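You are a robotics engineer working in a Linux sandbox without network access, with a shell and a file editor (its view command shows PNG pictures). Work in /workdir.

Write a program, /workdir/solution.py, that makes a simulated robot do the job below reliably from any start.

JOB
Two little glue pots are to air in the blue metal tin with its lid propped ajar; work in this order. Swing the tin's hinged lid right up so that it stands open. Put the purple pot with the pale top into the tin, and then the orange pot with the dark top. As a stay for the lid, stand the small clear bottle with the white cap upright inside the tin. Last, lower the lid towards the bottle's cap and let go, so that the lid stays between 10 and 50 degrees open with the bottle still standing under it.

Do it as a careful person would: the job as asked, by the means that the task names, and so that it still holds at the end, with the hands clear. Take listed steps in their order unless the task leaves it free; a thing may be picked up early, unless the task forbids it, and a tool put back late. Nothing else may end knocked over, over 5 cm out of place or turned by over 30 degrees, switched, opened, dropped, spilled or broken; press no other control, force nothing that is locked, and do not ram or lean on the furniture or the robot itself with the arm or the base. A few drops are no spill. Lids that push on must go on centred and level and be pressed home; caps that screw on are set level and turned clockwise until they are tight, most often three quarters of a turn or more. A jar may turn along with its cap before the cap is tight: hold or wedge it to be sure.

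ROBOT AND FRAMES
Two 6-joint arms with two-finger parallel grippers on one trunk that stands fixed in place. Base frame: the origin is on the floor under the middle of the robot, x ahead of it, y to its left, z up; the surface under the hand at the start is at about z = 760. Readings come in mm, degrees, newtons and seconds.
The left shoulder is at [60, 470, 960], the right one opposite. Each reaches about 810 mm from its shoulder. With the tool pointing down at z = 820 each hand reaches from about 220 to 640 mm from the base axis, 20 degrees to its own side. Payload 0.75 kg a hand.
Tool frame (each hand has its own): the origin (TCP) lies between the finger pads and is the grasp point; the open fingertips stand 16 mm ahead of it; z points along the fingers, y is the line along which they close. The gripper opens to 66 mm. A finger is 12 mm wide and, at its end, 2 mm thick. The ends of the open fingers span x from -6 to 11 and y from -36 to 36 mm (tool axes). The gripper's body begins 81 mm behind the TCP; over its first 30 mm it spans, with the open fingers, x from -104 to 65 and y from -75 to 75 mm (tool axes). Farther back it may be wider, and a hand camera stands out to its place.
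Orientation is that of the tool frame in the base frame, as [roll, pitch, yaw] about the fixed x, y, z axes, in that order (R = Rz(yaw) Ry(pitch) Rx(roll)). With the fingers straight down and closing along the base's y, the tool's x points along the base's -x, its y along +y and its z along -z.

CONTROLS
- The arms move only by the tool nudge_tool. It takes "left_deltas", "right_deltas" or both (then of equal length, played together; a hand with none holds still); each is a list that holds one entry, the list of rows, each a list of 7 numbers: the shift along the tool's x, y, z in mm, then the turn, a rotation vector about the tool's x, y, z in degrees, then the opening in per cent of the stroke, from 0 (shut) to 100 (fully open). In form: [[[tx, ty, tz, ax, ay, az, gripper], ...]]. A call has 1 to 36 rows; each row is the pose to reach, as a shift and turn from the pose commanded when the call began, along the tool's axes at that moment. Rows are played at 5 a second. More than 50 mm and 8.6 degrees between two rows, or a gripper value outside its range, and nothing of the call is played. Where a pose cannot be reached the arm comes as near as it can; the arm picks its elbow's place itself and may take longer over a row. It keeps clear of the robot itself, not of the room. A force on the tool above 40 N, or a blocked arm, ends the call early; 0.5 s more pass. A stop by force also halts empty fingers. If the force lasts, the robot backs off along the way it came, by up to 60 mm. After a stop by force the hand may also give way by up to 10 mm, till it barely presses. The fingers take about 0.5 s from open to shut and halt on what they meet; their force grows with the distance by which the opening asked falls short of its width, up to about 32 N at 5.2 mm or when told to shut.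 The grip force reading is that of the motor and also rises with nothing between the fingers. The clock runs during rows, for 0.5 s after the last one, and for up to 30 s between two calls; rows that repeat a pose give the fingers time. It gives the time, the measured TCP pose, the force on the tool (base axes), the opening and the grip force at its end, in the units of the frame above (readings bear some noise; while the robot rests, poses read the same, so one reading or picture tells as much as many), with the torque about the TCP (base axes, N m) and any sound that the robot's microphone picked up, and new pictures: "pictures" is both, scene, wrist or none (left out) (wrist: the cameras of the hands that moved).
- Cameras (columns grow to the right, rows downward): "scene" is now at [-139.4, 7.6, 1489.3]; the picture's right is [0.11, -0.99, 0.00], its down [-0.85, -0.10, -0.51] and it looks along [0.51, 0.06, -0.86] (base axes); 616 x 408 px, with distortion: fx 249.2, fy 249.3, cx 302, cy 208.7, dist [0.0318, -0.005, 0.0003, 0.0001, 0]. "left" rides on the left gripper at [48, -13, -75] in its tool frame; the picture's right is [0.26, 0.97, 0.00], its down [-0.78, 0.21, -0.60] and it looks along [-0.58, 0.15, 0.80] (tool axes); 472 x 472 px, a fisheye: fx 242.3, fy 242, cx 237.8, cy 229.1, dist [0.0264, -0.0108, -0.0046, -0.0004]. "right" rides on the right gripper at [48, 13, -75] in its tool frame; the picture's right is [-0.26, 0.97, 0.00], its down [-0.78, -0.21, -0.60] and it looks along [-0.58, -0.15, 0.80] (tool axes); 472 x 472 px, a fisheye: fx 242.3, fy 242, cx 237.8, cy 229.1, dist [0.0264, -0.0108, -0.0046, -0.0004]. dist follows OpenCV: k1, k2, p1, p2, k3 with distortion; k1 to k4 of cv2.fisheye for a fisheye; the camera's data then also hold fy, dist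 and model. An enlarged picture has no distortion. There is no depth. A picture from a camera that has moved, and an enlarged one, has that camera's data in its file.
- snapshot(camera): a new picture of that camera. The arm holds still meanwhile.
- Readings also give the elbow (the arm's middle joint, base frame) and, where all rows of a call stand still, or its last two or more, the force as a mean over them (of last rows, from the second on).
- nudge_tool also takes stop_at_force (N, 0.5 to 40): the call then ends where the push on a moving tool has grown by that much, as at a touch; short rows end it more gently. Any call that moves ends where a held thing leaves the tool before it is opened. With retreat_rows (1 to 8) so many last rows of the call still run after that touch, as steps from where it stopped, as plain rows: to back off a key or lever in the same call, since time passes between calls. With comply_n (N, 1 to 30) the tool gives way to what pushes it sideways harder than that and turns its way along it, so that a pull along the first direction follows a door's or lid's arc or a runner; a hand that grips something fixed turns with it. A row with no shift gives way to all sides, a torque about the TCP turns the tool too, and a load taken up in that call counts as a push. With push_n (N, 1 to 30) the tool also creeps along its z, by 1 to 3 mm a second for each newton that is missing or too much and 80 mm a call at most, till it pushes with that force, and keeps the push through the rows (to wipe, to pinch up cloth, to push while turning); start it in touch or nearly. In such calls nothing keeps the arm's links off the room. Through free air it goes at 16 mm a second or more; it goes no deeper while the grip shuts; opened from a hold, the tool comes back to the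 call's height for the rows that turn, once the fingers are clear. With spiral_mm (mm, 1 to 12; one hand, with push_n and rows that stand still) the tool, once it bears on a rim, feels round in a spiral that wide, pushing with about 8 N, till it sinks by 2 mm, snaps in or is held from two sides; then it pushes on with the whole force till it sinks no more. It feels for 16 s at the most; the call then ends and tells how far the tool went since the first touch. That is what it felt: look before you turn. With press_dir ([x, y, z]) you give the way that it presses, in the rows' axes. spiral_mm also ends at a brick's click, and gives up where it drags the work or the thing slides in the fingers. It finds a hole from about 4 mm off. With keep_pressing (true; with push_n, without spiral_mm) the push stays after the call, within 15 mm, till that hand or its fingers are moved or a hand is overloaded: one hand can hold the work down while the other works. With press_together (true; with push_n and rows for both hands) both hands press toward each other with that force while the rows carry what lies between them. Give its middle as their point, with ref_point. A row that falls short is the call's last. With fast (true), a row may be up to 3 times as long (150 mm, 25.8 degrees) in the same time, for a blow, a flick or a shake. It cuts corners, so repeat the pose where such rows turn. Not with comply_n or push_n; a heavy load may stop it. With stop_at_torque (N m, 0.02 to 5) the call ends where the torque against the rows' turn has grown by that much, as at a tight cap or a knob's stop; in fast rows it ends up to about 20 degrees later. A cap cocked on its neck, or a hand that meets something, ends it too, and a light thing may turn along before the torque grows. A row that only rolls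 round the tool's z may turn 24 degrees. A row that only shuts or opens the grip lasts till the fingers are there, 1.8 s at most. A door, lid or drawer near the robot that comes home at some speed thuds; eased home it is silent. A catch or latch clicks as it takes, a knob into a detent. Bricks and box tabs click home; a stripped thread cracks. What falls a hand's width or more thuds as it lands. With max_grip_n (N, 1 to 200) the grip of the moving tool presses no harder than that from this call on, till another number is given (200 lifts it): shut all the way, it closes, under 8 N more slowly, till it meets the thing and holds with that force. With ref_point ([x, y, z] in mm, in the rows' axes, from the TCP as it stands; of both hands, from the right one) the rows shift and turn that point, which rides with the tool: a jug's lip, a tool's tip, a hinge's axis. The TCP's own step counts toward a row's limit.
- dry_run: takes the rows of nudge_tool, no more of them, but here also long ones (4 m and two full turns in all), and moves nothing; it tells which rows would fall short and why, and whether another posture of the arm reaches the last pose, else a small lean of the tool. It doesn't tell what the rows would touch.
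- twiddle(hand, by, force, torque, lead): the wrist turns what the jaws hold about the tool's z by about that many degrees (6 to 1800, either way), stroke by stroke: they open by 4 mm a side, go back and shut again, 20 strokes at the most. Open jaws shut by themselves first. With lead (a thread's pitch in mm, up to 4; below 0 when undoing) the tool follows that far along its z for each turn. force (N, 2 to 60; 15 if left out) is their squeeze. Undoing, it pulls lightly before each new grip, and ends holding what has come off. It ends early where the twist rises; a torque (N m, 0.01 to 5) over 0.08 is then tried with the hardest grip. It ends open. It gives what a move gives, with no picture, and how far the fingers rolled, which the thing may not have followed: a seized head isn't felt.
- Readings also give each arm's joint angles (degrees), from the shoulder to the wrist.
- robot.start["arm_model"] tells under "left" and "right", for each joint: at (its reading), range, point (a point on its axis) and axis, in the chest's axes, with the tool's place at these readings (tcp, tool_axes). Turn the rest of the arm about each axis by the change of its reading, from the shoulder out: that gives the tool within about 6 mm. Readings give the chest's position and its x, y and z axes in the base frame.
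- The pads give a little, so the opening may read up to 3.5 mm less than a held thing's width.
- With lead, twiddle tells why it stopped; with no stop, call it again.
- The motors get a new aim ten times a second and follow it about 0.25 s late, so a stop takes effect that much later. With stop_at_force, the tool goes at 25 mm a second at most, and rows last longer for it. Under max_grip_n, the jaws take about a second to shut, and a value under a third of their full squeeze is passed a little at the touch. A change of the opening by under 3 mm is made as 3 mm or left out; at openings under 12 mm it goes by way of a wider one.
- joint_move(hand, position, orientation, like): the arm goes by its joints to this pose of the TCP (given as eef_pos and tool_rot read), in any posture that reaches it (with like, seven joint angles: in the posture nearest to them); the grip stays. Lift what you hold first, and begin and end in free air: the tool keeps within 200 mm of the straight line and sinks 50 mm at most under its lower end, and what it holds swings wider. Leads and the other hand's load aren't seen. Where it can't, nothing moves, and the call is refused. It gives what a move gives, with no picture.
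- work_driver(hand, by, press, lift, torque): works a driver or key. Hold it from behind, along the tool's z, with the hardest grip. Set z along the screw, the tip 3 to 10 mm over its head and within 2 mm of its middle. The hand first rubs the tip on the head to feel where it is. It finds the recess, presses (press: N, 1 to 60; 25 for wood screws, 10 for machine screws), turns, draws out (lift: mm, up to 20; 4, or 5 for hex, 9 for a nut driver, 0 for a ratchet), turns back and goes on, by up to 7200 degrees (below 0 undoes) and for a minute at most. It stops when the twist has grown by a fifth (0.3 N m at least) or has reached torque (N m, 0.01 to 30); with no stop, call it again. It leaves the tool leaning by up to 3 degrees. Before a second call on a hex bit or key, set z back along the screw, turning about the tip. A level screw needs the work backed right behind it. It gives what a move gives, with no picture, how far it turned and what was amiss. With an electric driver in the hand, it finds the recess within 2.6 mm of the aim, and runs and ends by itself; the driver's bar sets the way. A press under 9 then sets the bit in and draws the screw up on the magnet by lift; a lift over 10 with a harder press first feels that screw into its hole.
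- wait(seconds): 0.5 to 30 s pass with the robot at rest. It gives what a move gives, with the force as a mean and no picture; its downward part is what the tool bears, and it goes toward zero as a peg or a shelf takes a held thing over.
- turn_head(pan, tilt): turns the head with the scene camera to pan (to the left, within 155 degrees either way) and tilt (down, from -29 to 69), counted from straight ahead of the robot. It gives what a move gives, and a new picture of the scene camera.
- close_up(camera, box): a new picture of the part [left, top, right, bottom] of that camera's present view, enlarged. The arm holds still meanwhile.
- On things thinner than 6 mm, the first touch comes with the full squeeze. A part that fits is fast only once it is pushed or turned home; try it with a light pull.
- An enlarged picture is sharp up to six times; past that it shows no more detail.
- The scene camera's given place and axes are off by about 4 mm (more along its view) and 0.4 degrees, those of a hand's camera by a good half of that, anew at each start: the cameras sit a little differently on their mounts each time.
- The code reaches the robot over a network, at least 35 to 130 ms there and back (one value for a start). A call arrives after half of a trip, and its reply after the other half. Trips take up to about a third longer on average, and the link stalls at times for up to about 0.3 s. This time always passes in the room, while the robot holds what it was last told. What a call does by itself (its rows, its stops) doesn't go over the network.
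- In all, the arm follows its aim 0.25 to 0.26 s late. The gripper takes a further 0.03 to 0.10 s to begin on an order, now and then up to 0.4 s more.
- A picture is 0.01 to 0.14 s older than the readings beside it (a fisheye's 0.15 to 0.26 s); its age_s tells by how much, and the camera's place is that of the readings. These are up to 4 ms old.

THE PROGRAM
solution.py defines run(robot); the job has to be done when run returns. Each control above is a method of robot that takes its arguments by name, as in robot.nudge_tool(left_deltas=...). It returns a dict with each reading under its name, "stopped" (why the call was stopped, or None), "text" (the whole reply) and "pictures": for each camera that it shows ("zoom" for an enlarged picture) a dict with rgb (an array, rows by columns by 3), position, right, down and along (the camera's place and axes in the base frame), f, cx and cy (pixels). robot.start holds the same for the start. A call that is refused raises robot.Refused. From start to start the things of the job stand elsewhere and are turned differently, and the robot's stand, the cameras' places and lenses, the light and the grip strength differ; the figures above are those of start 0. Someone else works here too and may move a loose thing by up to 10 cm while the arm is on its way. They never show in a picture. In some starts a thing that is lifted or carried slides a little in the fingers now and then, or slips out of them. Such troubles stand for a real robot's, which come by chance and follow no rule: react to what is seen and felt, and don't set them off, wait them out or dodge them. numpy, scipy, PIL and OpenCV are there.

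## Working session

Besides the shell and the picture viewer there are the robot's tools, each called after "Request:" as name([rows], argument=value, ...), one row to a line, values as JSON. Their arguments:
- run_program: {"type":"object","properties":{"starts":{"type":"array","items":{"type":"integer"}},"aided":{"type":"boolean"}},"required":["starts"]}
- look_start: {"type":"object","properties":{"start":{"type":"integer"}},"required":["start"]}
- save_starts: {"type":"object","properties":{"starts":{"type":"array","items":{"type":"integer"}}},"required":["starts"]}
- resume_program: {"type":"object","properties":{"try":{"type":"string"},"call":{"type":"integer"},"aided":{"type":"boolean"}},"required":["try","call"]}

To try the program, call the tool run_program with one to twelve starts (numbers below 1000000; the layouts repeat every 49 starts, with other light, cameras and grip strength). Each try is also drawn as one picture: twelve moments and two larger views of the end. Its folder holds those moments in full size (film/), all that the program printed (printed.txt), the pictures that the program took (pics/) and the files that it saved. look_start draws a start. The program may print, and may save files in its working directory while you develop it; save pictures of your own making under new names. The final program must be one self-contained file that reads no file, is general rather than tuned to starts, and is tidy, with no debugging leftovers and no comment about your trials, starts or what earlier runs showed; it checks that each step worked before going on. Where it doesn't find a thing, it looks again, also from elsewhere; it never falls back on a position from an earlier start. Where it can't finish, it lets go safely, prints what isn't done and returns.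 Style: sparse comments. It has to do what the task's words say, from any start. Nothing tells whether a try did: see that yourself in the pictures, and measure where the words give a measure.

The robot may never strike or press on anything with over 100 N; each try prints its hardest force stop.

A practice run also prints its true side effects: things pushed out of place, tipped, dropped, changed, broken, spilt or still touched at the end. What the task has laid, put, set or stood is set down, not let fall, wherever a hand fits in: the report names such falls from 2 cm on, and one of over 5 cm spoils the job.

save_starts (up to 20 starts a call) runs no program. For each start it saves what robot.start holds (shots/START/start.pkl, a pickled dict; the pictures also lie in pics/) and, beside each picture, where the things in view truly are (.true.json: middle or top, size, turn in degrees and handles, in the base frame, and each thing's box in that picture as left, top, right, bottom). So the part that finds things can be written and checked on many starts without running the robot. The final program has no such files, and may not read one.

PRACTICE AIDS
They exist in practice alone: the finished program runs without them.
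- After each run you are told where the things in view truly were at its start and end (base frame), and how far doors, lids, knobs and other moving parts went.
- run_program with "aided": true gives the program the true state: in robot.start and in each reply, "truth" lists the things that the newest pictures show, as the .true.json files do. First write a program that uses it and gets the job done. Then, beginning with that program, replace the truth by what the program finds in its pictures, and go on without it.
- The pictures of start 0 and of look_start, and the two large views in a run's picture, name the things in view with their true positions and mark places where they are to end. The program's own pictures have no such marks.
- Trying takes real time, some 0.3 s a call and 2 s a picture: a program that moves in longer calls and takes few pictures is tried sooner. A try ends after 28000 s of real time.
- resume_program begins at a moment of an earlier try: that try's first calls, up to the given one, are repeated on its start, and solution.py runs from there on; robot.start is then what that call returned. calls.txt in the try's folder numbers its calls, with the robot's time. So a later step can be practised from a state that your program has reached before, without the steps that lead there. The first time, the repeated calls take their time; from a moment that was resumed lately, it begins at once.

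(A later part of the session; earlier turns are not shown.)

```bash
cd /workdir/dev && ls && cat dev.sh mk.sh && wc -l p*.py
```

```text
a1.py
a2.py
a3.py
a4.py
a5.py
a6.py
bak1
base0.py
data.py
dev.sh
devwrap.py
e1.py
e2.py
e3.py
e4.py
e5.py
e6.py
e7.py
ed.py
f1.py
f2.py
f3.py
f4.py
f5.py
f6.py
fal.py
g1.py
g2.py
g3.py
g4.py
g5.py
h1.py
h10.py
h11.py
h12.py
h13.py
h2.py
h3.py
h4.py
h5.py
h6.py
h7.py
h8.py
h9.py
kin0.py
lib.py
mk.sh
mkset.py
old_p5_v1.txt
p1_geom.py
p2_view.py
p3_robot.py
p4_plan.py
p5_job.py
plot.py
reg0.py
replay.py
sets
show.py
sim0.py
sl.py
sw.py
sw2.py
t1.py
t10.py
t11.py
t12.py
t13.py
t14.py
t15.py
t16.py
t17.py
t18.py
t19.py
t2.py
t20.py
t21.py
t3.py
t4.py
t5.py
t6.py
t7.py
t8.py
t9.py
v1.py
v2.py
x_drop.py
x_drop1.py
x_fallen.py
x_tip.py
#!/bin/bash
# dev.sh [-x extra.py] [RUN NCALLS]
cd /workdir/dev; ./mk.sh; cat lib.py devwrap.py > ../solution.py
while [ "$1" = -x ]; do cat $2 >> ../solution.py; shift 2; done
if [ -n "$1" ]; then echo "REPLAY = ('$1', $2)" >> ../solution.py; fi
python -m py_compile ../solution.py
#!/bin/bash
# mk.sh: concatenate parts into lib.py (for offline use)
cd /workdir/dev; cat p[0-9]_*.py > lib.py
  281 p1_geom.py
  481 p2_view.py
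  279 p3_robot.py
  314 p4_plan.py
  434 p5_job.py
   17 plot.py
 1806 total
```

```bash
cd /workdir/dev && cat p1_geom.py
```

```text
"""Air two glue pots in a tin whose lid is propped ajar on a bottle.

Millimetres, degrees and newtons throughout. The world frame is the base frame as the
scene camera sees it; each hand finds its true pose in it from the grain of the bench.
A hand pose is (x, y, z, heading, lean, tilt): the jaws close across the heading, and the
fingers lean from the vertical towards the heading and tilt to its left.
"""
from collections import Counter
from contextlib import suppress
from copy import copy
from dataclasses import astuple, dataclass, replace
from functools import cache, partial

import cv2
import numpy as np
from scipy.optimize import least_squares
from scipy.sparse import csr_matrix
from scipy.sparse.csgraph import dijkstra
from scipy.spatial import cKDTree
from scipy.spatial.transform import Rotation

BENCH_Z = 760.0
WORK_LOW, WORK_HIGH = np.array([225.0, -620.0]), np.array([570.0, 620.0])

TIN_HALF = np.array([120.0, 85.0])
TIN_FLOOR_Z, TIN_RIM_Z = BENCH_Z + 4, BENCH_Z + 70
HINGE_Y, HINGE_Z = 87.0, BENCH_Z + 71
LID_BOX = np.array([[-120.0, 2, 0], [120, 172, 2]])
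HINGE_BOX = np.array([[-125.0, -6, -6], [125, 6, 6]])
TAB_BOX = np.array([[-25.0, 172, 0], [25, 184, 2]])
LABEL_BOX = np.array([[-30.0, 76, 2], [30, 98, 2]])
TIN_BOX = np.array([[*-TIN_HALF, BENCH_Z], [*TIN_HALF, TIN_RIM_Z]])
LID_OPEN, PROPPED = 105.0, (10.0, 50.0)
THING_RADIUS = 17.0
CARRY_LEANS = np.array([-42.0, -30, -15, 0, 10, 20, 28, 35, 42, 48, 55])
TAB_WIDTH, TAB_PINCH, TAB_VIEW = 50.0, (0.0, 183.0, 1.0), 40.0

PINCH_DEPTH, INWARDS = 4.5, 1.0
TIN_SLIDE = 25.0
MOST_TRIES = 8

UPPER_ARM, FOREARM, HAND_LENGTH = np.array([59.55, 0.0, 300.0]), 300.0, 199.7
TOOL_AXES = np.array([[0.0, 0, 1], [0, 1, 0], [-1, 0, 0]])
JOINT_RANGE = np.array([[-120.0, -98, 15, -160, 12, -160], [120, 64, 180, 160, 118, 160]])
REACH, EASY_REACH = 589.0, 560.0
TRAVEL_RADIUS = 9.0
SIGHTING_POSES = [(310, 280, 960, 0, 0), (340, 200, 940, 70, 15), (320, 120, 950, -80, 10),
                  (330, 60, 1020, -30, 35), (350, 170, 940, 120, -15), (300, 250, 930, -120, -10)]
POSE_SCALE = np.array([1, 1, 1, 1.5, 2.5, 2.5])
FOREARM_BALLS = [(0.1, 42), (0.2, 42), (0.3, 42), (0.4, 40), (0.5, 30), (0.6, 28), (0.7, 28), (0.8, 30), (0.9, 42), (1, 50)]
FULL_OPENING, RELEASE_OPENING = 66.0, 48.0
TIP, TIP_HALF_WIDTH, FINGER_TAPER = np.array([3.3, 0.0, 16.0]), 5.1, np.array([-0.29, 0.23])


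class Trouble(Exception):
    """A step that did not work out."""


def turn(axis, degrees):
    """Rotation matrices about the x (0), y (1) or z (2) axis."""
    a = np.radians(degrees)
    i, j = (axis + 1) % 3, (axis + 2) % 3
    R = np.zeros(np.shape(a) + (3, 3))
    R[..., axis, axis] = 1
    R[..., i, i] = R[..., j, j] = np.cos(a)
    R[..., j, i], R[..., i, j] = np.sin(a), -np.sin(a)
    return R


def rigid(R, p):
    T = np.zeros(np.shape(R)[:-2] + (4, 4))
    T[..., :3, :3], T[..., :3, 3], T[..., 3, 3] = R, p, 1
    return T


def from_twist(x):
    return rigid(Rotation.from_rotvec(x[3:6], degrees=True).as_matrix(), x[:3])


def twist_between(A, B):
    """Shift and rotation vector that take A to B, in the outer frame."""
    R = B[..., :3, :3] @ np.swapaxes(A[..., :3, :3], -1, -2)
    spin = Rotation.from_matrix(R).as_rotvec(degrees=True)
    return np.concatenate([B[..., :3, 3] - A[..., :3, 3], spin], -1)


def apply(T, points):
    return np.asarray(points, float) @ np.swapaxes(T[..., :3, :3], -1, -2) + T[..., None, :3, 3]


def norm(v):
    return np.linalg.norm(v, axis=-1)


def wrap(degrees):
    return (degrees + 180) % 360 - 180


def bearing(v):
    return np.degrees(np.arctan2(v[..., 1], v[..., 0]))


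def grid(*axes):
    return np.stack(np.meshgrid(*axes, indexing="ij"), -1).reshape(-1, len(axes))


def polyline(corners, spacing):
    """Poses or points after the first corner, through the others, about evenly spaced."""
    steps = np.diff(corners, axis=0)
    along = np.r_[0, np.cumsum(np.maximum(norm(steps[:, :3]), norm(steps[:, 3:]) * 3) + 1e-6)]
    at = np.linspace(0, along[-1], int(along[-1] / spacing) + 2)[1:]
    return np.transpose([np.interp(at, along, column) for column in np.transpose(corners)])


def tool_frame(pose):
    pose = np.asarray(pose, float)
    R = turn(2, pose[..., 3]) @ turn(1, -pose[..., 4]) @ turn(0, pose[..., 5]) @ np.diag([-1.0, 1, -1])
    return rigid(R, pose[..., :3])


def pose_with(tool_point, at, heading, lean, tilt=0.0):
    """The hand pose that puts a point of the tool at a place."""
    at = np.asarray(at, float)
    pose = np.stack(np.broadcast_arrays(at[..., 0], at[..., 1], at[..., 2], heading, lean, tilt), -1)
    pose[..., :3] -= (tool_frame(pose)[..., :3, :3] @ np.asarray(tool_point)[..., None])[..., 0]
    return pose


def shifted(pose, x=0.0, y=0.0, z=0.0):
    return pose + np.array([x, y, z, 0, 0, 0])


def backed(pose, distance):
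    out = np.array(pose, float)
    out[..., :3] -= distance * tool_frame(pose)[..., :3, 2]
    return out


def forward(shoulder, q):
    upper = turn(2, q[..., 0]) @ turn(1, q[..., 1])
    fore = upper @ turn(1, q[..., 2] - 90)
    R = fore @ turn(0, q[..., 3]) @ turn(1, q[..., 4]) @ turn(0, q[..., 5]) @ TOOL_AXES
    return rigid(R, shoulder + upper @ UPPER_ARM + FOREARM * fore[..., 0] + HAND_LENGTH * R[..., 2])


def weight_levers(joints):
    """The lever of the arm's weight about each joint, in metres."""
    q = joints + 0.01 * np.eye(7, 6)
    T, elbow = forward(np.zeros(3), q), turn(1, q[:, 1]) @ UPPER_ARM
    height = 0.26 * elbow[:, 2] + 0.74 * T[:, 2, 3] - 115 * T[:, 2, 2]
    return (height[:6] - height[6]) / np.radians(10)


def inverse(shoulder, T):
    """Joint angles (elbow up, wrist bent down), elbow and wrist. Out of reach, the arm is straight."""
    wrist = T[..., :3, 3] - HAND_LENGTH * T[..., :3, 2]
    w = wrist - shoulder
    out, span, upper = norm(w[..., :2]), norm(w), norm(UPPER_ARM)
    rise = np.arctan2(w[..., 2], out)
    rise = rise + np.arccos(np.clip((upper**2 + span**2 - FOREARM**2) / (2 * upper * span), -1, 1))
    dip = np.degrees(np.arctan2(upper * np.sin(rise) - w[..., 2], out - upper * np.cos(rise)))
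    q0 = bearing(w)
    q1 = np.degrees(np.arctan2(UPPER_ARM[2], UPPER_ARM[0]) - rise)
    M = turn(1, -dip) @ turn(2, -q0) @ T[..., :3, :3] @ TOOL_AXES.T
    q3 = np.degrees(np.arctan2(M[..., 1, 0], -M[..., 2, 0]))
    q4 = np.degrees(np.arccos(np.clip(M[..., 0, 0], -1, 1)))
    q5 = np.degrees(np.arctan2(M[..., 0, 1], M[..., 0, 2]))
    elbow = shoulder + turn(2, q0) @ turn(1, q1) @ UPPER_ARM
    return np.stack([q0, q1, dip - q1 + 90, q3, q4, q5], -1), elbow, wrist


@dataclass
class Tin:
    """The tin's x runs along the hinge and its y towards it; the lid's y points from hinge to tab."""
    x: float
    y: float
    yaw: float
    angle: float = 0.0

    def body(self):
        return rigid(turn(2, self.yaw), [self.x, self.y, 0])

    def lid(self, angle=None):
        angle = self.angle if angle is None else angle
        return self.body() @ rigid(turn(2, 180) @ turn(0, angle), [0, HINGE_Y, HINGE_Z])

    def is_ajar(self):
        return 3 < self.angle < LID_OPEN - 2

    def is_like(self, other):
        return norm(np.subtract(astuple(self), astuple(other))) < 8

    def local(self, xy):
        return (np.asarray(xy) - [self.x, self.y]) @ turn(2, self.yaw)[:2, :2]

    def outside_by(self, xy):
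        return (np.abs(self.local(xy)) - TIN_HALF).max(-1)

    def floor_z(self, xy):
        return TIN_FLOOR_Z if self.outside_by(xy) < 0 else BENCH_Z

    def moved_from(self, before, point):
        """Where a point of the tin has gone since it stood as before."""
        return apply(self.body() @ np.linalg.inv(before.body()), [point])[0]


@dataclass(eq=False)
class Thing:
    """A round thing made of parts (radius, from, to). Its foot is the point of the floor under its grip.

    rim_hue weighs the logarithms of red, green and blue so that a pot's rim stands out.
    When it has fallen, its axis is tipped from the vertical towards a heading.
    """
    name: str
    parts: list
    top_radius: float
    rim_hue: tuple
    grip_height: float
    grip_depth: float
    grip_force: float
    least_score: float
    foot: np.ndarray = None
    tipped: float = 0.0
    heading: float = 0.0
    placed: bool = False

    @property
    def height(self):
        return self.parts[-1][2]

    @property
    def in_tin(self):
        return self.foot is not None and self.foot[2] > BENCH_Z

    def grip_point(self, foot):
        return foot + [0, 0, np.abs(turn(1, self.tipped)[2]) @ [THING_RADIUS, 0, self.grip_height]]

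    def frame(self):
        R = turn(2, self.heading) @ turn(1, self.tipped)
        along = self.grip_height if self.tipped < 135 else self.height - self.grip_height
        return rigid(R, self.grip_point(self.foot) - along * R[:, 2])

    def axis(self):
        return self.frame()[:3, 2]

    def adopt(self, share, fitted):
        """Take over the place of a fitted outline, if enough of it was found."""
        LOG("fit", self.name, share, fitted.foot, fitted.tipped, fitted.heading)
        if share > 0.68:
            self.foot, self.tipped, self.heading = fitted.foot, fitted.tipped * (fitted.tipped > 10), fitted.heading
        return share > 0.68

    def righted(self):
        """The thing after a carry, which turns it upright by a quarter turn at most."""
        return replace(self, tipped=90.0 * (self.tipped > 135))

    def solid(self):
        return solid(self.frame(), (0, 0, 0), (0, 0, self.height), THING_RADIUS)

    def circles(self):
        """Points round both ends of each part; the last circle is the top's."""
        outward = turn(2, np.arange(0, 360, 15))[..., 0]
        return apply(self.frame(), [radius * outward + [0, 0, z] for radius, *ends in self.parts for z in ends])

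    def pose(self, foot, heading, lean):
        return pose_with(TIP - [0, 0, self.grip_depth], self.grip_point(foot), heading, lean)

    def load(self, lean):
        """Balls round the thing in the frame of the tool that will set it down with this lean."""
        balls = chain((0, 0, 10, 23), (0, 0, self.height - 8, 23))
        into_tool = np.linalg.inv(tool_frame(replace(self, tipped=0).pose(np.zeros(3), 0, lean)))
        return np.c_[apply(into_tool, balls[:, :3]), balls[:, 3]]


def job_things():
    pot, bottle = [(THING_RADIUS, 0.3, 18)], [(THING_RADIUS, 0.5, 62), (11.5, 85, 99)]
    return [Thing("purple pot", pot, 15.4, (0.5, -1, 0.5), 11.5, 7, 18, 0.6),
            Thing("orange pot", pot, 15.4, (1, -0.75, -0.25), 11.5, 7, 18, 0.6),
            Thing("bottle", bottle, 11.2, None, 57, 12, 15, 0.82)]
```

```bash
cd /workdir/dev && cat p2_view.py
```

```text
class View:
    """A picture with its lens and the camera's frame in the world."""

    def __init__(self, picture, frame=None):
        self.rgb = np.asarray(picture["rgb"], np.float32)
        axes = np.column_stack([picture["right"], picture["down"], picture["along"]])
        given = rigid(Rotation.from_matrix(axes).as_matrix(), picture["position"])
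        self.frame = given if frame is None else frame
        self.focal = np.array([picture["f"], picture.get("fy", picture["f"])], float)
        self.centre = np.array([picture["cx"], picture["cy"]], float)
        self.model, self.k = picture.get("model"), picture.get("dist")
        self.clear = np.zeros(self.rgb.shape[:2], np.float32)
        self.clear[2:-2, 2:-2] = 1
        if self.model == "fisheye":
            self.clear[norm(np.indices(self.clear.shape[::-1]).T - self.centre) > self.focal[0]] = 0

    @property
    def eye(self):
        return self.frame[:3, 3]

    def project(self, points):
        d = (np.asarray(points, float) - self.eye) @ self.frame[:3, :3]
        if self.model == "fisheye":
            r = np.hypot(d[..., 0], d[..., 1]) + 1e-9
            t = np.arctan2(r, d[..., 2])
            bent = t * np.polyval([*self.k[3::-1], 1], np.minimum(t * t, 1))
            xy = d[..., :2] * (bent / r)[..., None]
        else:
            xy = d[..., :2] / np.maximum(d[..., 2:], 1e-3)
            if self.model:
                r2 = np.minimum((xy**2).sum(-1, keepdims=True), 4)
                xy = xy * (1 + r2 * (self.k[0] + r2 * self.k[1]))
        return xy * self.focal + self.centre

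    def pixels_per_mm(self, points):
        return self.focal[0] / norm(np.asarray(points) - self.eye)

    def at_height(self, point, z):
        """The point at another height that shows in the same place."""
        return point + (point - self.eye) * (z - point[2]) / (point[2] - self.eye[2])

    def sees(self, points):
        return sample(self.clear, self.project(points)) > 0.99

    def hide(self, points, grow=7):
        """Leave out the part of the picture that a convex body covers."""
        uv = np.clip(self.project(points), -20000, 20000).astype(np.int32)
        hull = cv2.convexHull(uv)
        cv2.fillConvexPoly(self.clear, hull, 0)
        cv2.polylines(self.clear, [hull], True, 0, grow)

    def from_above(self, xs, ys, z):
        """The picture laid onto a level plane, indexed [x, y], and where that is valid."""
        uv = self.project(grid(xs, ys, [z]).reshape(len(xs), len(ys), 3))
        return sample(self.rgb, uv), sample(self.clear, uv) > 0.99


def sample(image, uv):
    flat = np.clip(uv, -1e4, 1e4).reshape(-1, 2).astype(np.float32)
    count, width = len(flat), 1024
    flat = np.pad(flat, ((0, width - count % width), (0, 0))).reshape(-1, width, 2)
    values = cv2.remap(image, flat, None, cv2.INTER_LINEAR)
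    return values.reshape(-1, *image.shape[2:])[:count].reshape(uv.shape[:-1] + image.shape[2:])


def blur(image, sigma):
    return cv2.GaussianBlur(image, (0, 0), sigma)


def peak_offset(before, at, after):
    return np.clip(0.5 * (after - before) / np.maximum(2 * at - before - after, 1e-9), -1, 1)


class BenchMap:
    """The grain of the wooden bench at 1 mm a pixel, against which cameras are located."""
    XS, YS = np.arange(200.0, 510), np.arange(-640.0, 640)

    def __init__(self, views):
        self.camera = views[0].frame
        layers = [self.grain(view, self.YS) for view in views]
        cover = sum(mask for _, mask in layers)
        self.texture = sum(texture for texture, _ in layers) / np.maximum(cover, 1)
        self.wood = np.minimum(cover, 1)

    def grain(self, view, ys):
        rgb, valid = view.from_above(self.XS, ys, BENCH_Z)
        red, _, blue = np.moveaxis(blur(rgb, 1), -1, 0)
        wood = valid & (red > 1.04 * blue) & (red < 2.4 * blue) & (red > 40)
        mask = cv2.erode(wood.astype(np.float32), np.ones((5, 5)))
        light = np.log(rgb.mean(2) + 5) * mask
        fine, broad = (blur(light, s) / (blur(mask, s) + 1e-4) for s in (1, 6))
        return np.clip(fine - broad, -0.06, 0.06) * mask, mask

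    def is_bare(self, points):
        return sample(blur(self.wood, 18), (points[:, :2] - [self.XS[0], self.YS[0]])[:, ::-1]) > 0.9

    def matches(self, view, search, half):
        """Pairs of bench points: where a patch seems to be, and where the map has it."""
        reach = min(1.9 * (view.eye[2] - BENCH_Z) + 60, 1100)
        first, last = np.searchsorted(self.YS, view.eye[1] + np.array([-reach, reach]))
        if last - first < 4 * half:
            return np.zeros((2, 0, 3))
        texture, mask = self.grain(view, self.YS[first:last])
        pairs = []
        for i, j in grid(np.arange(half, len(self.XS) - half, 14), np.arange(first + half, last - half, 14)):
            seems = np.array([self.XS[i], self.YS[j], BENCH_Z])
            own = np.s_[i - half:i + half + 1, j - first - half:j - first + half + 1]
            if norm(seems - view.eye) > reach or mask[own].mean() < 0.85:
                continue
            if self.wood[i - half:i + half + 1, j - half:j + half + 1].mean() < 0.6:
                continue
            a, b = max(0, i - half - search), max(0, j - half - search)
            area = self.texture[a:i + half + search + 1, b:j + half + search + 1]
            score = cv2.matchTemplate(area, texture[own], cv2.TM_CCOEFF_NORMED)
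            _, best, _, (v, u) = cv2.minMaxLoc(score)
            if best > 0.45 and 0 < u < score.shape[0] - 1 and 0 < v < score.shape[1] - 1:
                x = self.XS[a + half + u] + peak_offset(*score[u - 1:u + 2, v])
                y = self.YS[b + half + v] + peak_offset(*score[u, v - 1:v + 2])
                pairs.append((seems, (x, y, BENCH_Z)))
        return np.reshape(pairs, (-1, 2, 3)).swapaxes(0, 1)

    def locate(self, view, search):
        """Gives rays in the camera's axes and the bench points they meet, or None if the grain is not found."""
        view = copy(view)
        for radius, half in ((search, 20), (8, 16), (4, 14)):
            seems, truly = self.matches(view, radius, half)
            if len(seems) < 20:
                return None
            frame, rays = view.frame, (seems - view.eye) @ view.frame[:3, :3]
            x = np.zeros(6)
            for scale in (radius / 3, radius / 8, 0):
                fit = least_squares(lambda x: (on_bench(frame @ from_twist(x), rays) - truly[:, :2]).ravel(),
                                    x, loss="cauchy", f_scale=max(scale, 0.6))
                x = fit.x
            view.frame = frame @ from_twist(x)
        good = norm(fit.fun.reshape(-1, 2)) < 1.2
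        if good.sum() < 20 or good.mean() < 0.7:
            return None
        some = np.flatnonzero(good)[np.linspace(0, good.sum() - 1, min(good.sum(), 40)).astype(int)]
        return rays[some], truly[some]


def on_bench(camera, rays):
    d, eye = rays @ camera[:3, :3].T, camera[:3, 3]
    return eye[:2] + d[:, :2] * (BENCH_Z - eye[2]) / d[:, 2:]


def edge_normals(view, points, tangents):
    uv = view.project(points)
    along = view.project(points + 0.5 * tangents) - uv
    return uv, along[..., ::-1] * [1, -1] / (norm(along)[..., None] + 1e-9)


def fit_edges(view, model, start, slack, reaches, image=None):
    """Move a model's outline onto the picture's edges.

    model(x) gives outline points and tangents; it is shown the first x, too, to settle which are visible.
    Gives x and, for each point, whether it is in view and whether it has found an edge.
    """
    image = blur(np.sqrt(view.rgb) if image is None else image, 0.7).reshape(*view.clear.shape, -1)
    x = start = np.array(start, float)
    for reach in reaches:
        outline = model(x)
        points, tangents = outline(x)
        uv, normal = edge_normals(view, points, tangents)
        scale = view.pixels_per_mm(points)
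        span = np.maximum(reach * scale, 2.0)
        steps = span[:, None] * np.linspace(-1, 1, 8 * int(span.max(initial=2) / 2) + 1)
        probes = uv[:, None] + steps[..., None] * normal[:, None]
        across = normal[:, None] * 0.75
        strength = norm(sum(sample(image, probes + side + across) - sample(image, probes + side - across)
                            for side in np.multiply.outer([-2, 0, 2], across[..., ::-1] * [1, -1]))
                        .reshape(*steps.shape, image.shape[2])) / 3
        in_view = (sample(view.clear, probes) > 0.99).all(1)
        best = (strength * (1 - 0.5 * (steps / span[:, None]) ** 2)).argmax(1)
        rows, k = np.arange(len(uv)), np.clip(best, 1, steps.shape[1] - 2)
        offset = steps[rows, k] + peak_offset(*(strength[rows, k + d] for d in (-1, 0, 1))) * np.diff(steps)[:, 0]
        found = in_view & (best == k) & (strength[rows, k] > 0.3)
        edge = uv + offset[:, None] * normal
        weight = found * np.minimum(strength[rows, k], 1)

        def misses(x):
            return ((view.project(outline(x)[0]) - edge) * normal).sum(1)

        for _ in range(3):
            robust = weight / np.hypot(1, misses(x) / np.maximum(span / 3, 0.8))
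            x = least_squares(lambda x: np.r_[misses(x) * robust, (x - start) / slack], x, max_nfev=8).x
    return x, in_view, found & (np.abs(misses(x)) < np.maximum(1.2 * scale, 1.2))


def line_points(a, b, spacing, trim=2.0):
    a, b = np.array(a, float), np.array(b, float)
    length = norm(b - a)
    t = np.linspace(trim, length - trim, max(2, round(length / spacing)))
    return np.stack([a + np.outer(t, b - a) / length, np.tile((b - a) / length, (len(t), 1))])


def box_outline(box, eye, spacing):
    """Points and tangents on the silhouette of a box, seen from eye in the box's own frame."""
    facing = np.array([eye < box[0], eye > box[1]])
    parts = [np.zeros((2, 0, 3))]
    for axis in range(3):
        i, j = (axis + 1) % 3, (axis + 2) % 3
        for a, b in grid([0, 1], [0, 1]):
            if facing[a, i] != facing[b, j] and box[1, axis] - box[0, axis] > 8:
                ends = box.copy()
                ends[:, i], ends[:, j] = box[a, i], box[b, j]
                parts.append(line_points(*ends, spacing))
    return np.concatenate(parts, 1)


def behind_box(box, eye, points):
    with np.errstate(divide="ignore", invalid="ignore"):
        t = (box[:, None] - eye) / (points - eye)
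    enter, leave = t.min(0).max(1), t.max(0).min(1)
    return (enter < leave) & (leave > 0) & (enter < 1 - 1 / norm(points - eye))


def tin_outline(tin, eye):
    """The edges that show from eye: a function of the tin's state, and each point's part."""
    body, lid = tin.body(), tin.lid()
    body_eye, lid_eye = (apply(np.linalg.inv(T), [eye])[0] for T in (body, lid))
    parts = {"lid": box_outline(LID_BOX, lid_eye, 7), "tab": box_outline(TAB_BOX, lid_eye, 2.5)}
    parts["tab"] = parts["tab"][:, parts["tab"][0, :, 1] > TAB_BOX[0, 1] + 1]
    if lid_eye[2] > 0.2 * norm(lid_eye):
        parts["label"] = box_outline(LABEL_BOX, lid_eye, 5)
    walls = []
    for axis, sign in grid([0, 1], [-1, 1]):
        ends = np.array([-TIN_HALF + 10, TIN_HALF - 10])
        ends[:, axis] = sign * TIN_HALF[axis]
        if sign * body_eye[axis] > TIN_HALF[axis] + 15:
            walls.append(line_points(*np.c_[ends, [BENCH_Z + 1] * 2], 14))
        if tin.angle > 8:
            walls.append(line_points(*np.c_[ends, [TIN_RIM_Z] * 2], 7))
    if walls:
        parts["body"] = np.concatenate(walls, 1)
    names = np.concatenate([[name] * part.shape[1] for name, part in parts.items()])
    local = np.concatenate(list(parts.values()), 1)

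    def outline(state):
        frames = np.where((names == "body")[:, None, None], state.body(), state.lid())
        points, tangents = (frames[:, :3, :3] @ local[..., None])[..., 0]
        return points + frames[:, :3, 3], tangents

    world = outline(tin)[0]
    in_lid, in_body = (apply(np.linalg.inv(T), world) for T in (lid, body))
    hidden = behind_box(LID_BOX + [[0, 0, 0.8], [0, 0, -0.8]], lid_eye, in_lid) & (names != "lid")
    hidden |= behind_box(TAB_BOX + [[-1], [1]], lid_eye, in_lid) & (names != "tab")
    hidden |= behind_box(TIN_BOX + [[1], [-1]], body_eye, in_body)
    hidden |= behind_box(HINGE_BOX, lid_eye, 3 * in_lid - 2 * lid_eye) & (names != "body") & (tin.angle > 8)
    names, local = names[~hidden], local[:, ~hidden]
    return outline, names


def fit_tin(view, tin, pivot, slack, reaches):
    """Refine a tin, which may also seem to lie higher and be tipped about a pivot.

    Gives the tin, its seeming rise and, for each part in view, the share of its outline that was found.
    """
    parts = {}

    def model(x):
        outline, names = tin_outline(Tin(*x[:4]), view.eye)
        along = np.abs(outline(tin)[1] @ tin.body()[:3, 0]) > 0.7
        parts.update({name: names == name for name in ("lid", "tab", "label")}, along=along, across=~along, all=True)

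        def tipped(x):
            points, tangents = outline(Tin(*x[:4]))
            return apply(from_twist(np.r_[0, 0, x[4:], 0]), points - pivot) + pivot, tangents
        return tipped

    x, in_view, found = fit_edges(view, model, [*astuple(tin), 0, 0, 0], np.array(slack), reaches)
    shares = {name: found[part & in_view].mean() for name, part in parts.items() if (part & in_view).sum() >= 6}
    return Tin(*x[:4].tolist()), x[4], shares


def fit_near_tin(view, guess, pivot):
    slack, fits = [2, 2, 0.5, 0.4 if guess.is_ajar() else 0.01, 0.8, 0.2, 0.2], []
    for reaches in (5, 3, 1.5, 1.5), (3, 1.5), (9, 5, 3, 1.5), (7, 4, 2, 1.5):
        tin, rise, shares = fit_tin(view, guess, pivot, slack, reaches)
        fits.append((min(shares.get("all", 0), shares.get("along", 1) + 0.2, shares.get("across", 1) + 0.2), tin, rise))
        if fits[-1][0] > 0.92:
            break
    return max(fits, key=lambda fit: fit[0])


def fit_distant_tin(view, guess):
    """Refine a rough guess. Gives the tin and a score up to 1."""
    middle = np.array([guess.x, guess.y, TIN_RIM_Z])
    tin, rise, shares = fit_tin(view, guess, middle, [20, 20, 10, 10 if guess.angle else 0.01, 5, 0.2, 0.2], (14, 8, 4, 2))
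    x, y, _ = [tin.x, tin.y, 0] - rise * (middle - view.eye) / (middle - view.eye)[2]
    angle = tin.angle if tin.is_ajar() else LID_OPEN * (tin.angle > 90)
    marks = [shares.get("lid", 0) + 0.08] if angle > 8 else [shares.get(part, 1) + 0.3 for part in ("tab", "label")]
    return Tin(x, y, tin.yaw, angle), min([shares.get("all", 0)] + marks)


def blueness(rgb):
    red, green, blue = np.moveaxis(rgb + 8, -1, 0)
    return np.clip((np.log(blue / red) - 0.25) / 0.25, 0, 1) * (green > 0.95 * red)


def is_tin_place(xy):
    return (np.abs(np.subtract(xy, [450, 0])) < [190, 440]).all(-1)


def shut_tin_guesses(view, count=3):
    """Places where a blue rectangle of the lid's size, with a label in its middle, lies; each both ways round."""
    step = 4.0
    xs, ys = np.arange(120, 800, step), np.arange(-720, 720, step)
    rgb, _ = view.from_above(xs, ys, HINGE_Z + LID_BOX[1, 2])
    light = np.log(rgb[..., 2] + 20)
    blue = blueness(rgb) * np.exp(-blur(np.abs(light - blur(light, 1.5)), 1) / 0.1)
    blue *= np.clip(rgb[..., 2] / np.percentile(rgb[..., 2], 60), 0, 1)
    offsets = grid(*[np.arange(-42, 43) * step] * 2).reshape(85, 85, 2)
    yaws, scores = np.arange(0, 180, 4.0), []
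    for yaw in yaws:
        local = np.abs(Tin(0, 0, yaw).local(offsets))
        out = (local - TIN_HALF).max(-1)
        label = (local < (LABEL_BOX[1, :2] - LABEL_BOX[0, :2]) / 2).all(-1)
        zones = ((out < -16) & ~label, 0.6), ((out < 0) & (out >= -16), 0.8), ((out >= 0) & (out < 16), -0.8), (label, -0.4)
        scores.append(cv2.filter2D(blue.astype(np.float32), -1, sum(w * z / z.sum() for z, w in zones)))
    scores, guesses = np.array(scores), []
    scores[:, ~is_tin_place(grid(xs, ys)).reshape(len(xs), -1)] = -9
    for _ in range(count):
        k, i, j = np.unravel_index(scores.argmax(), scores.shape)
        guesses.append([Tin(xs[i], ys[j], yaws[k]), Tin(xs[i], ys[j], yaws[k] - 180)])
        scores[:, max(0, i - 12):i + 12, max(0, j - 12):j + 12] = -9
    return guesses


def edge_maps(view, spread):
    """How strongly edges of eight directions stand out."""
    image = blur(np.log(view.rgb + 20), 1)
    slopes = [np.clip(cv2.Sobel(image, -1, *d) / 0.3, -1, 1) for d in ((1, 0), (0, 1))]
    edges = [blur(norm(np.cos(a) * slopes[0] + np.sin(a) * slopes[1]).astype(np.float32), spread)
             for a in np.arange(8) * np.pi / 8]
    return np.array(edges) - np.mean(edges, 0)


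def best_shift(view, edges, points, tangents, reach, step):
    """The level shift that lays an outline best onto edges, and its score."""
    shifts = grid(*[np.arange(-reach, reach + 1, step)] * 2, [0])
    sector = np.round(bearing(edge_normals(view, points, tangents)[1]) / 22.5).astype(int) % 8
    uv = np.clip(view.project(points + shifts[:, None]), 0, np.array(view.clear.shape[::-1]) - 1).astype(int)
    score = edges[sector, uv[..., 1], uv[..., 0]].mean(1)
    return shifts[score.argmax()], score.max()


def best_of(scored, count):
    return [item for _, item in sorted(scored, key=lambda pair: -pair[0])[:count]]


def shifted_tin_guesses(view, tin):
    """Places near a tin's last one where its outline lies on edges."""
    edges = edge_maps(view, 3 * view.pixels_per_mm([tin.x, tin.y, TIN_RIM_Z]))
    outline, guesses = tin_outline(tin, view.eye)[0], []
    for yaw in tin.yaw + np.arange(-30, 31, 3):
        (dx, dy, _), score = best_shift(view, edges, *outline(replace(tin, yaw=yaw)), 114.0, 6)
        guesses.append((score, Tin(tin.x + dx, tin.y + dy, yaw, tin.angle)))
    return best_of(guesses, 4)


def hue_map(view, thing):
    logs = np.log(view.rgb + 10)
    return (logs.min(2) if thing.rim_hue is None else logs @ thing.rim_hue).astype(np.float32)


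def find_tops(view, thing, low, high, floor_z):
    """Places within a rectangle where the thing's round top shows: (score, foot), the best first."""
    if (high <= low).any():
        return []
    border, r = 25, thing.top_radius
    xs, ys = (np.arange(a - border, b + border + 0.5) for a, b in zip(low, high))
    points = grid(xs, ys, [floor_z + thing.height]).reshape(len(xs), len(ys), 3)
    hue = blur(hue_map(view, thing), max(0.3, 0.35 * view.pixels_per_mm(points[::10, ::10]).max()))
    flat = np.where(view.sees(points), sample(hue, view.project(points)), np.float32("nan"))

    def at(radius, direction):
        dx, dy = radius * direction[:2] + border
        size = len(ys) - 2 * border, len(xs) - 2 * border
        return cv2.warpAffine(flat, np.array([[1, 0, -dy], [0, 1, -dx]]), size)

    total, count = 0, 0
    for d in turn(2, np.arange(0, 360, 15))[..., 0]:
        if thing.rim_hue is None:
            contrast = (np.minimum(at(r - 1.3, d), at(r - 7, d)) - at(r + 1.3, d)) / 0.15
        else:
            rim = at(r + 0.8, d)
            contrast = np.minimum(rim - np.maximum(at(r - 2, d), at(r - 8, d)), 2 * (rim - at(r + 6, d) + 0.03)) / 0.1
        total, count = total + np.tanh(np.nan_to_num(contrast)), count + np.isfinite(contrast)
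    score, found = total / np.maximum(count, 16), []
    smooth = np.pad(blur(score, 1.0), 1, "edge")
    while len(found) < 3 and score.max() > 0.25:
        i, j = np.unravel_index(np.where(score > 0.25, smooth[1:-1, 1:-1], -1).argmax(), score.shape)
        offset = peak_offset(*smooth[i:i + 3, j + 1]), peak_offset(*smooth[i + 1, j:j + 3])
        found.append((float(score[i, j]), np.r_[np.add(low, (i, j)) + offset, floor_z]))
        score[max(0, i - 20):i + 20, max(0, j - 20):j + 20] = 0
    return sorted(found, key=lambda hit: -hit[0])


def thing_outline(thing, eye):
    """The edges that show from eye: a function of the thing's state."""
    eye = apply(np.linalg.inv(thing.frame()), [eye])[0]
    outward = turn(2, np.arange(0, 360, 10))[..., 0]
    parts = []
    for radius, low, high in thing.parts:
        facing = outward @ eye > radius
        arcs = [(low, facing | (eye[2] < low))] + [(high, facing | (eye[2] > high))] * (high == thing.height)
        for height, shows in arcs:
            parts.append(np.stack([(radius - 0.3) * outward + [0, 0, height], outward @ turn(2, 90).T])[:, shows])
        if norm(eye[:2]) > 2 * radius:
            for side in (-1, 1):
                edge = radius * turn(2, bearing(eye) + side * np.degrees(np.arccos(radius / norm(eye[:2]))))[:, 0]
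                parts.append(line_points(edge + [0, 0, low], edge + [0, 0, high], 2.5))
    points, tangents = np.concatenate(parts, 1)
    return lambda state: (apply(state.frame(), points), tangents @ state.frame()[:3, :3].T)


def fit_thing(view, guess, reach):
    """Refine where and how a thing lies. Gives the share of its edges that was found, and the thing."""
    def state(x):
        return replace(guess, foot=x[:3], tipped=x[3], heading=x[4])

    def model(x):
        outline = thing_outline(state(x), view.eye)
        return lambda x: outline(state(x))

    slack = np.array([5, 5, 1, 8 if guess.tipped % 90 else 0.01, 10])
    fits = []
    for reaches in (reach, 3, 1.5), (2, 1.5):
        x, in_view, found = fit_edges(view, model, [*guess.foot, guess.tipped, guess.heading], slack, reaches)
        x[2:4] = guess.foot[2], np.clip(round(x[3]), 0, max(guess.tipped, 90))
        fits.append((found.sum() / max(in_view.sum(), 0.5 * len(found), 1), state(x)))
    return max(fits, key=lambda fit: fit[0])


def best_silhouette(view, hue, thing, reach):
    """The level shift at which a thing's hue best fills its silhouette: a score up to 1, and the shifted thing."""
    middle, eye = thing.grip_point(thing.foot), apply(np.linalg.inv(thing.frame()), [view.eye])[0]
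    shifts = grid(*[np.arange(-reach, reach + 1, 2)] * 2, [0])
    moves = (view.project(middle + shifts) - view.project(middle))[:, None]
    hull = cv2.convexHull(view.project(thing.circles()).reshape(-1, 2).astype(np.float32))[:, 0]
    rim = polyline(np.r_[hull, hull[:1]], cv2.arcLength(hull, True) / 48)
    along = np.roll(rim, -1, 0) - np.roll(rim, 1, 0)
    outward = along[:, ::-1] * [1, -1] / norm(along)[:, None] * view.pixels_per_mm(middle)
    deep, inside, outside = (sample(hue, rim + d * outward + moves) for d in (-5, -1.5, 3))
    score = np.tanh((np.maximum(deep, inside) - outside) / 0.12).mean(1)
    if thing.rim_hue is None:
        score -= norm(eye[:2]) < 0.5 * norm(eye)
    else:
        top_shows = eye[2] > thing.height / 2
        face = view.project(apply(thing.frame(), grid([-6, 6], [-6, 6], [thing.height * top_shows])))
        coloured = (sample(hue, face + moves) > outside.mean(1, keepdims=True) + 0.1).mean(1)
        score -= np.abs(coloured - (not top_shows)) * max(abs(eye[2]) / norm(eye) - 0.15, 0.01)
    return score.max(), replace(thing, foot=thing.foot + shifts[score.argmax()])


def find_fallen(view, thing, low, high, floor_z):
    """How the thing most likely lies within a rectangle: a score up to 1, and the thing."""
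    places = grid(*(np.arange(a, b, 2) for a, b in zip(low + [20, 0], high)), [BENCH_Z + THING_RADIUS])
    places, found = places[view.sees(places)], [(0.0, thing)]
    if not len(places):
        return found[0]
    scale, hue = np.median(view.pixels_per_mm(places)), blur(np.maximum(hue_map(view, thing), 0.22), 0.6)
    strength = sample(blur(np.maximum(hue - blur(hue, 30 * scale), 0) ** 2, 6 * scale), view.project(places))
    slants, ends = ([25, 45, 65, 90], [0]) if thing.rim_hue is None else ([90], [0, 180])

    def laid(place, tipped, heading):
        guess = replace(thing, foot=np.array([0, 0, floor_z(place[:2])]), tipped=tipped, heading=heading)
        mark = apply(guess.frame(), [(0, 0, thing.height - 9)])[0]
        return best_silhouette(view, hue, replace(guess, foot=guess.foot + view.at_height(place, mark[2]) - mark), 12)

    while len(found) < 28 and strength.max() > 0.008:
        place = places[strength.argmax()]
        strength[norm(places - place) < 30] = 0
        guesses = best_of([laid(place, *way) for way in grid(slants, np.arange(0, 360, 10))], 3)
        guesses += best_of([laid(place, end, 0) for end in ends], 1)
        for share, fitted in (fit_thing(view, guess, 4) for guess in guesses):
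            whole = view.sees(fitted.circles()).mean() > 0.8
            found.append((whole * (share + best_silhouette(view, hue, fitted, 0)[0]) / 2, fitted))
    return max(found, key=lambda hit: hit[0])
```

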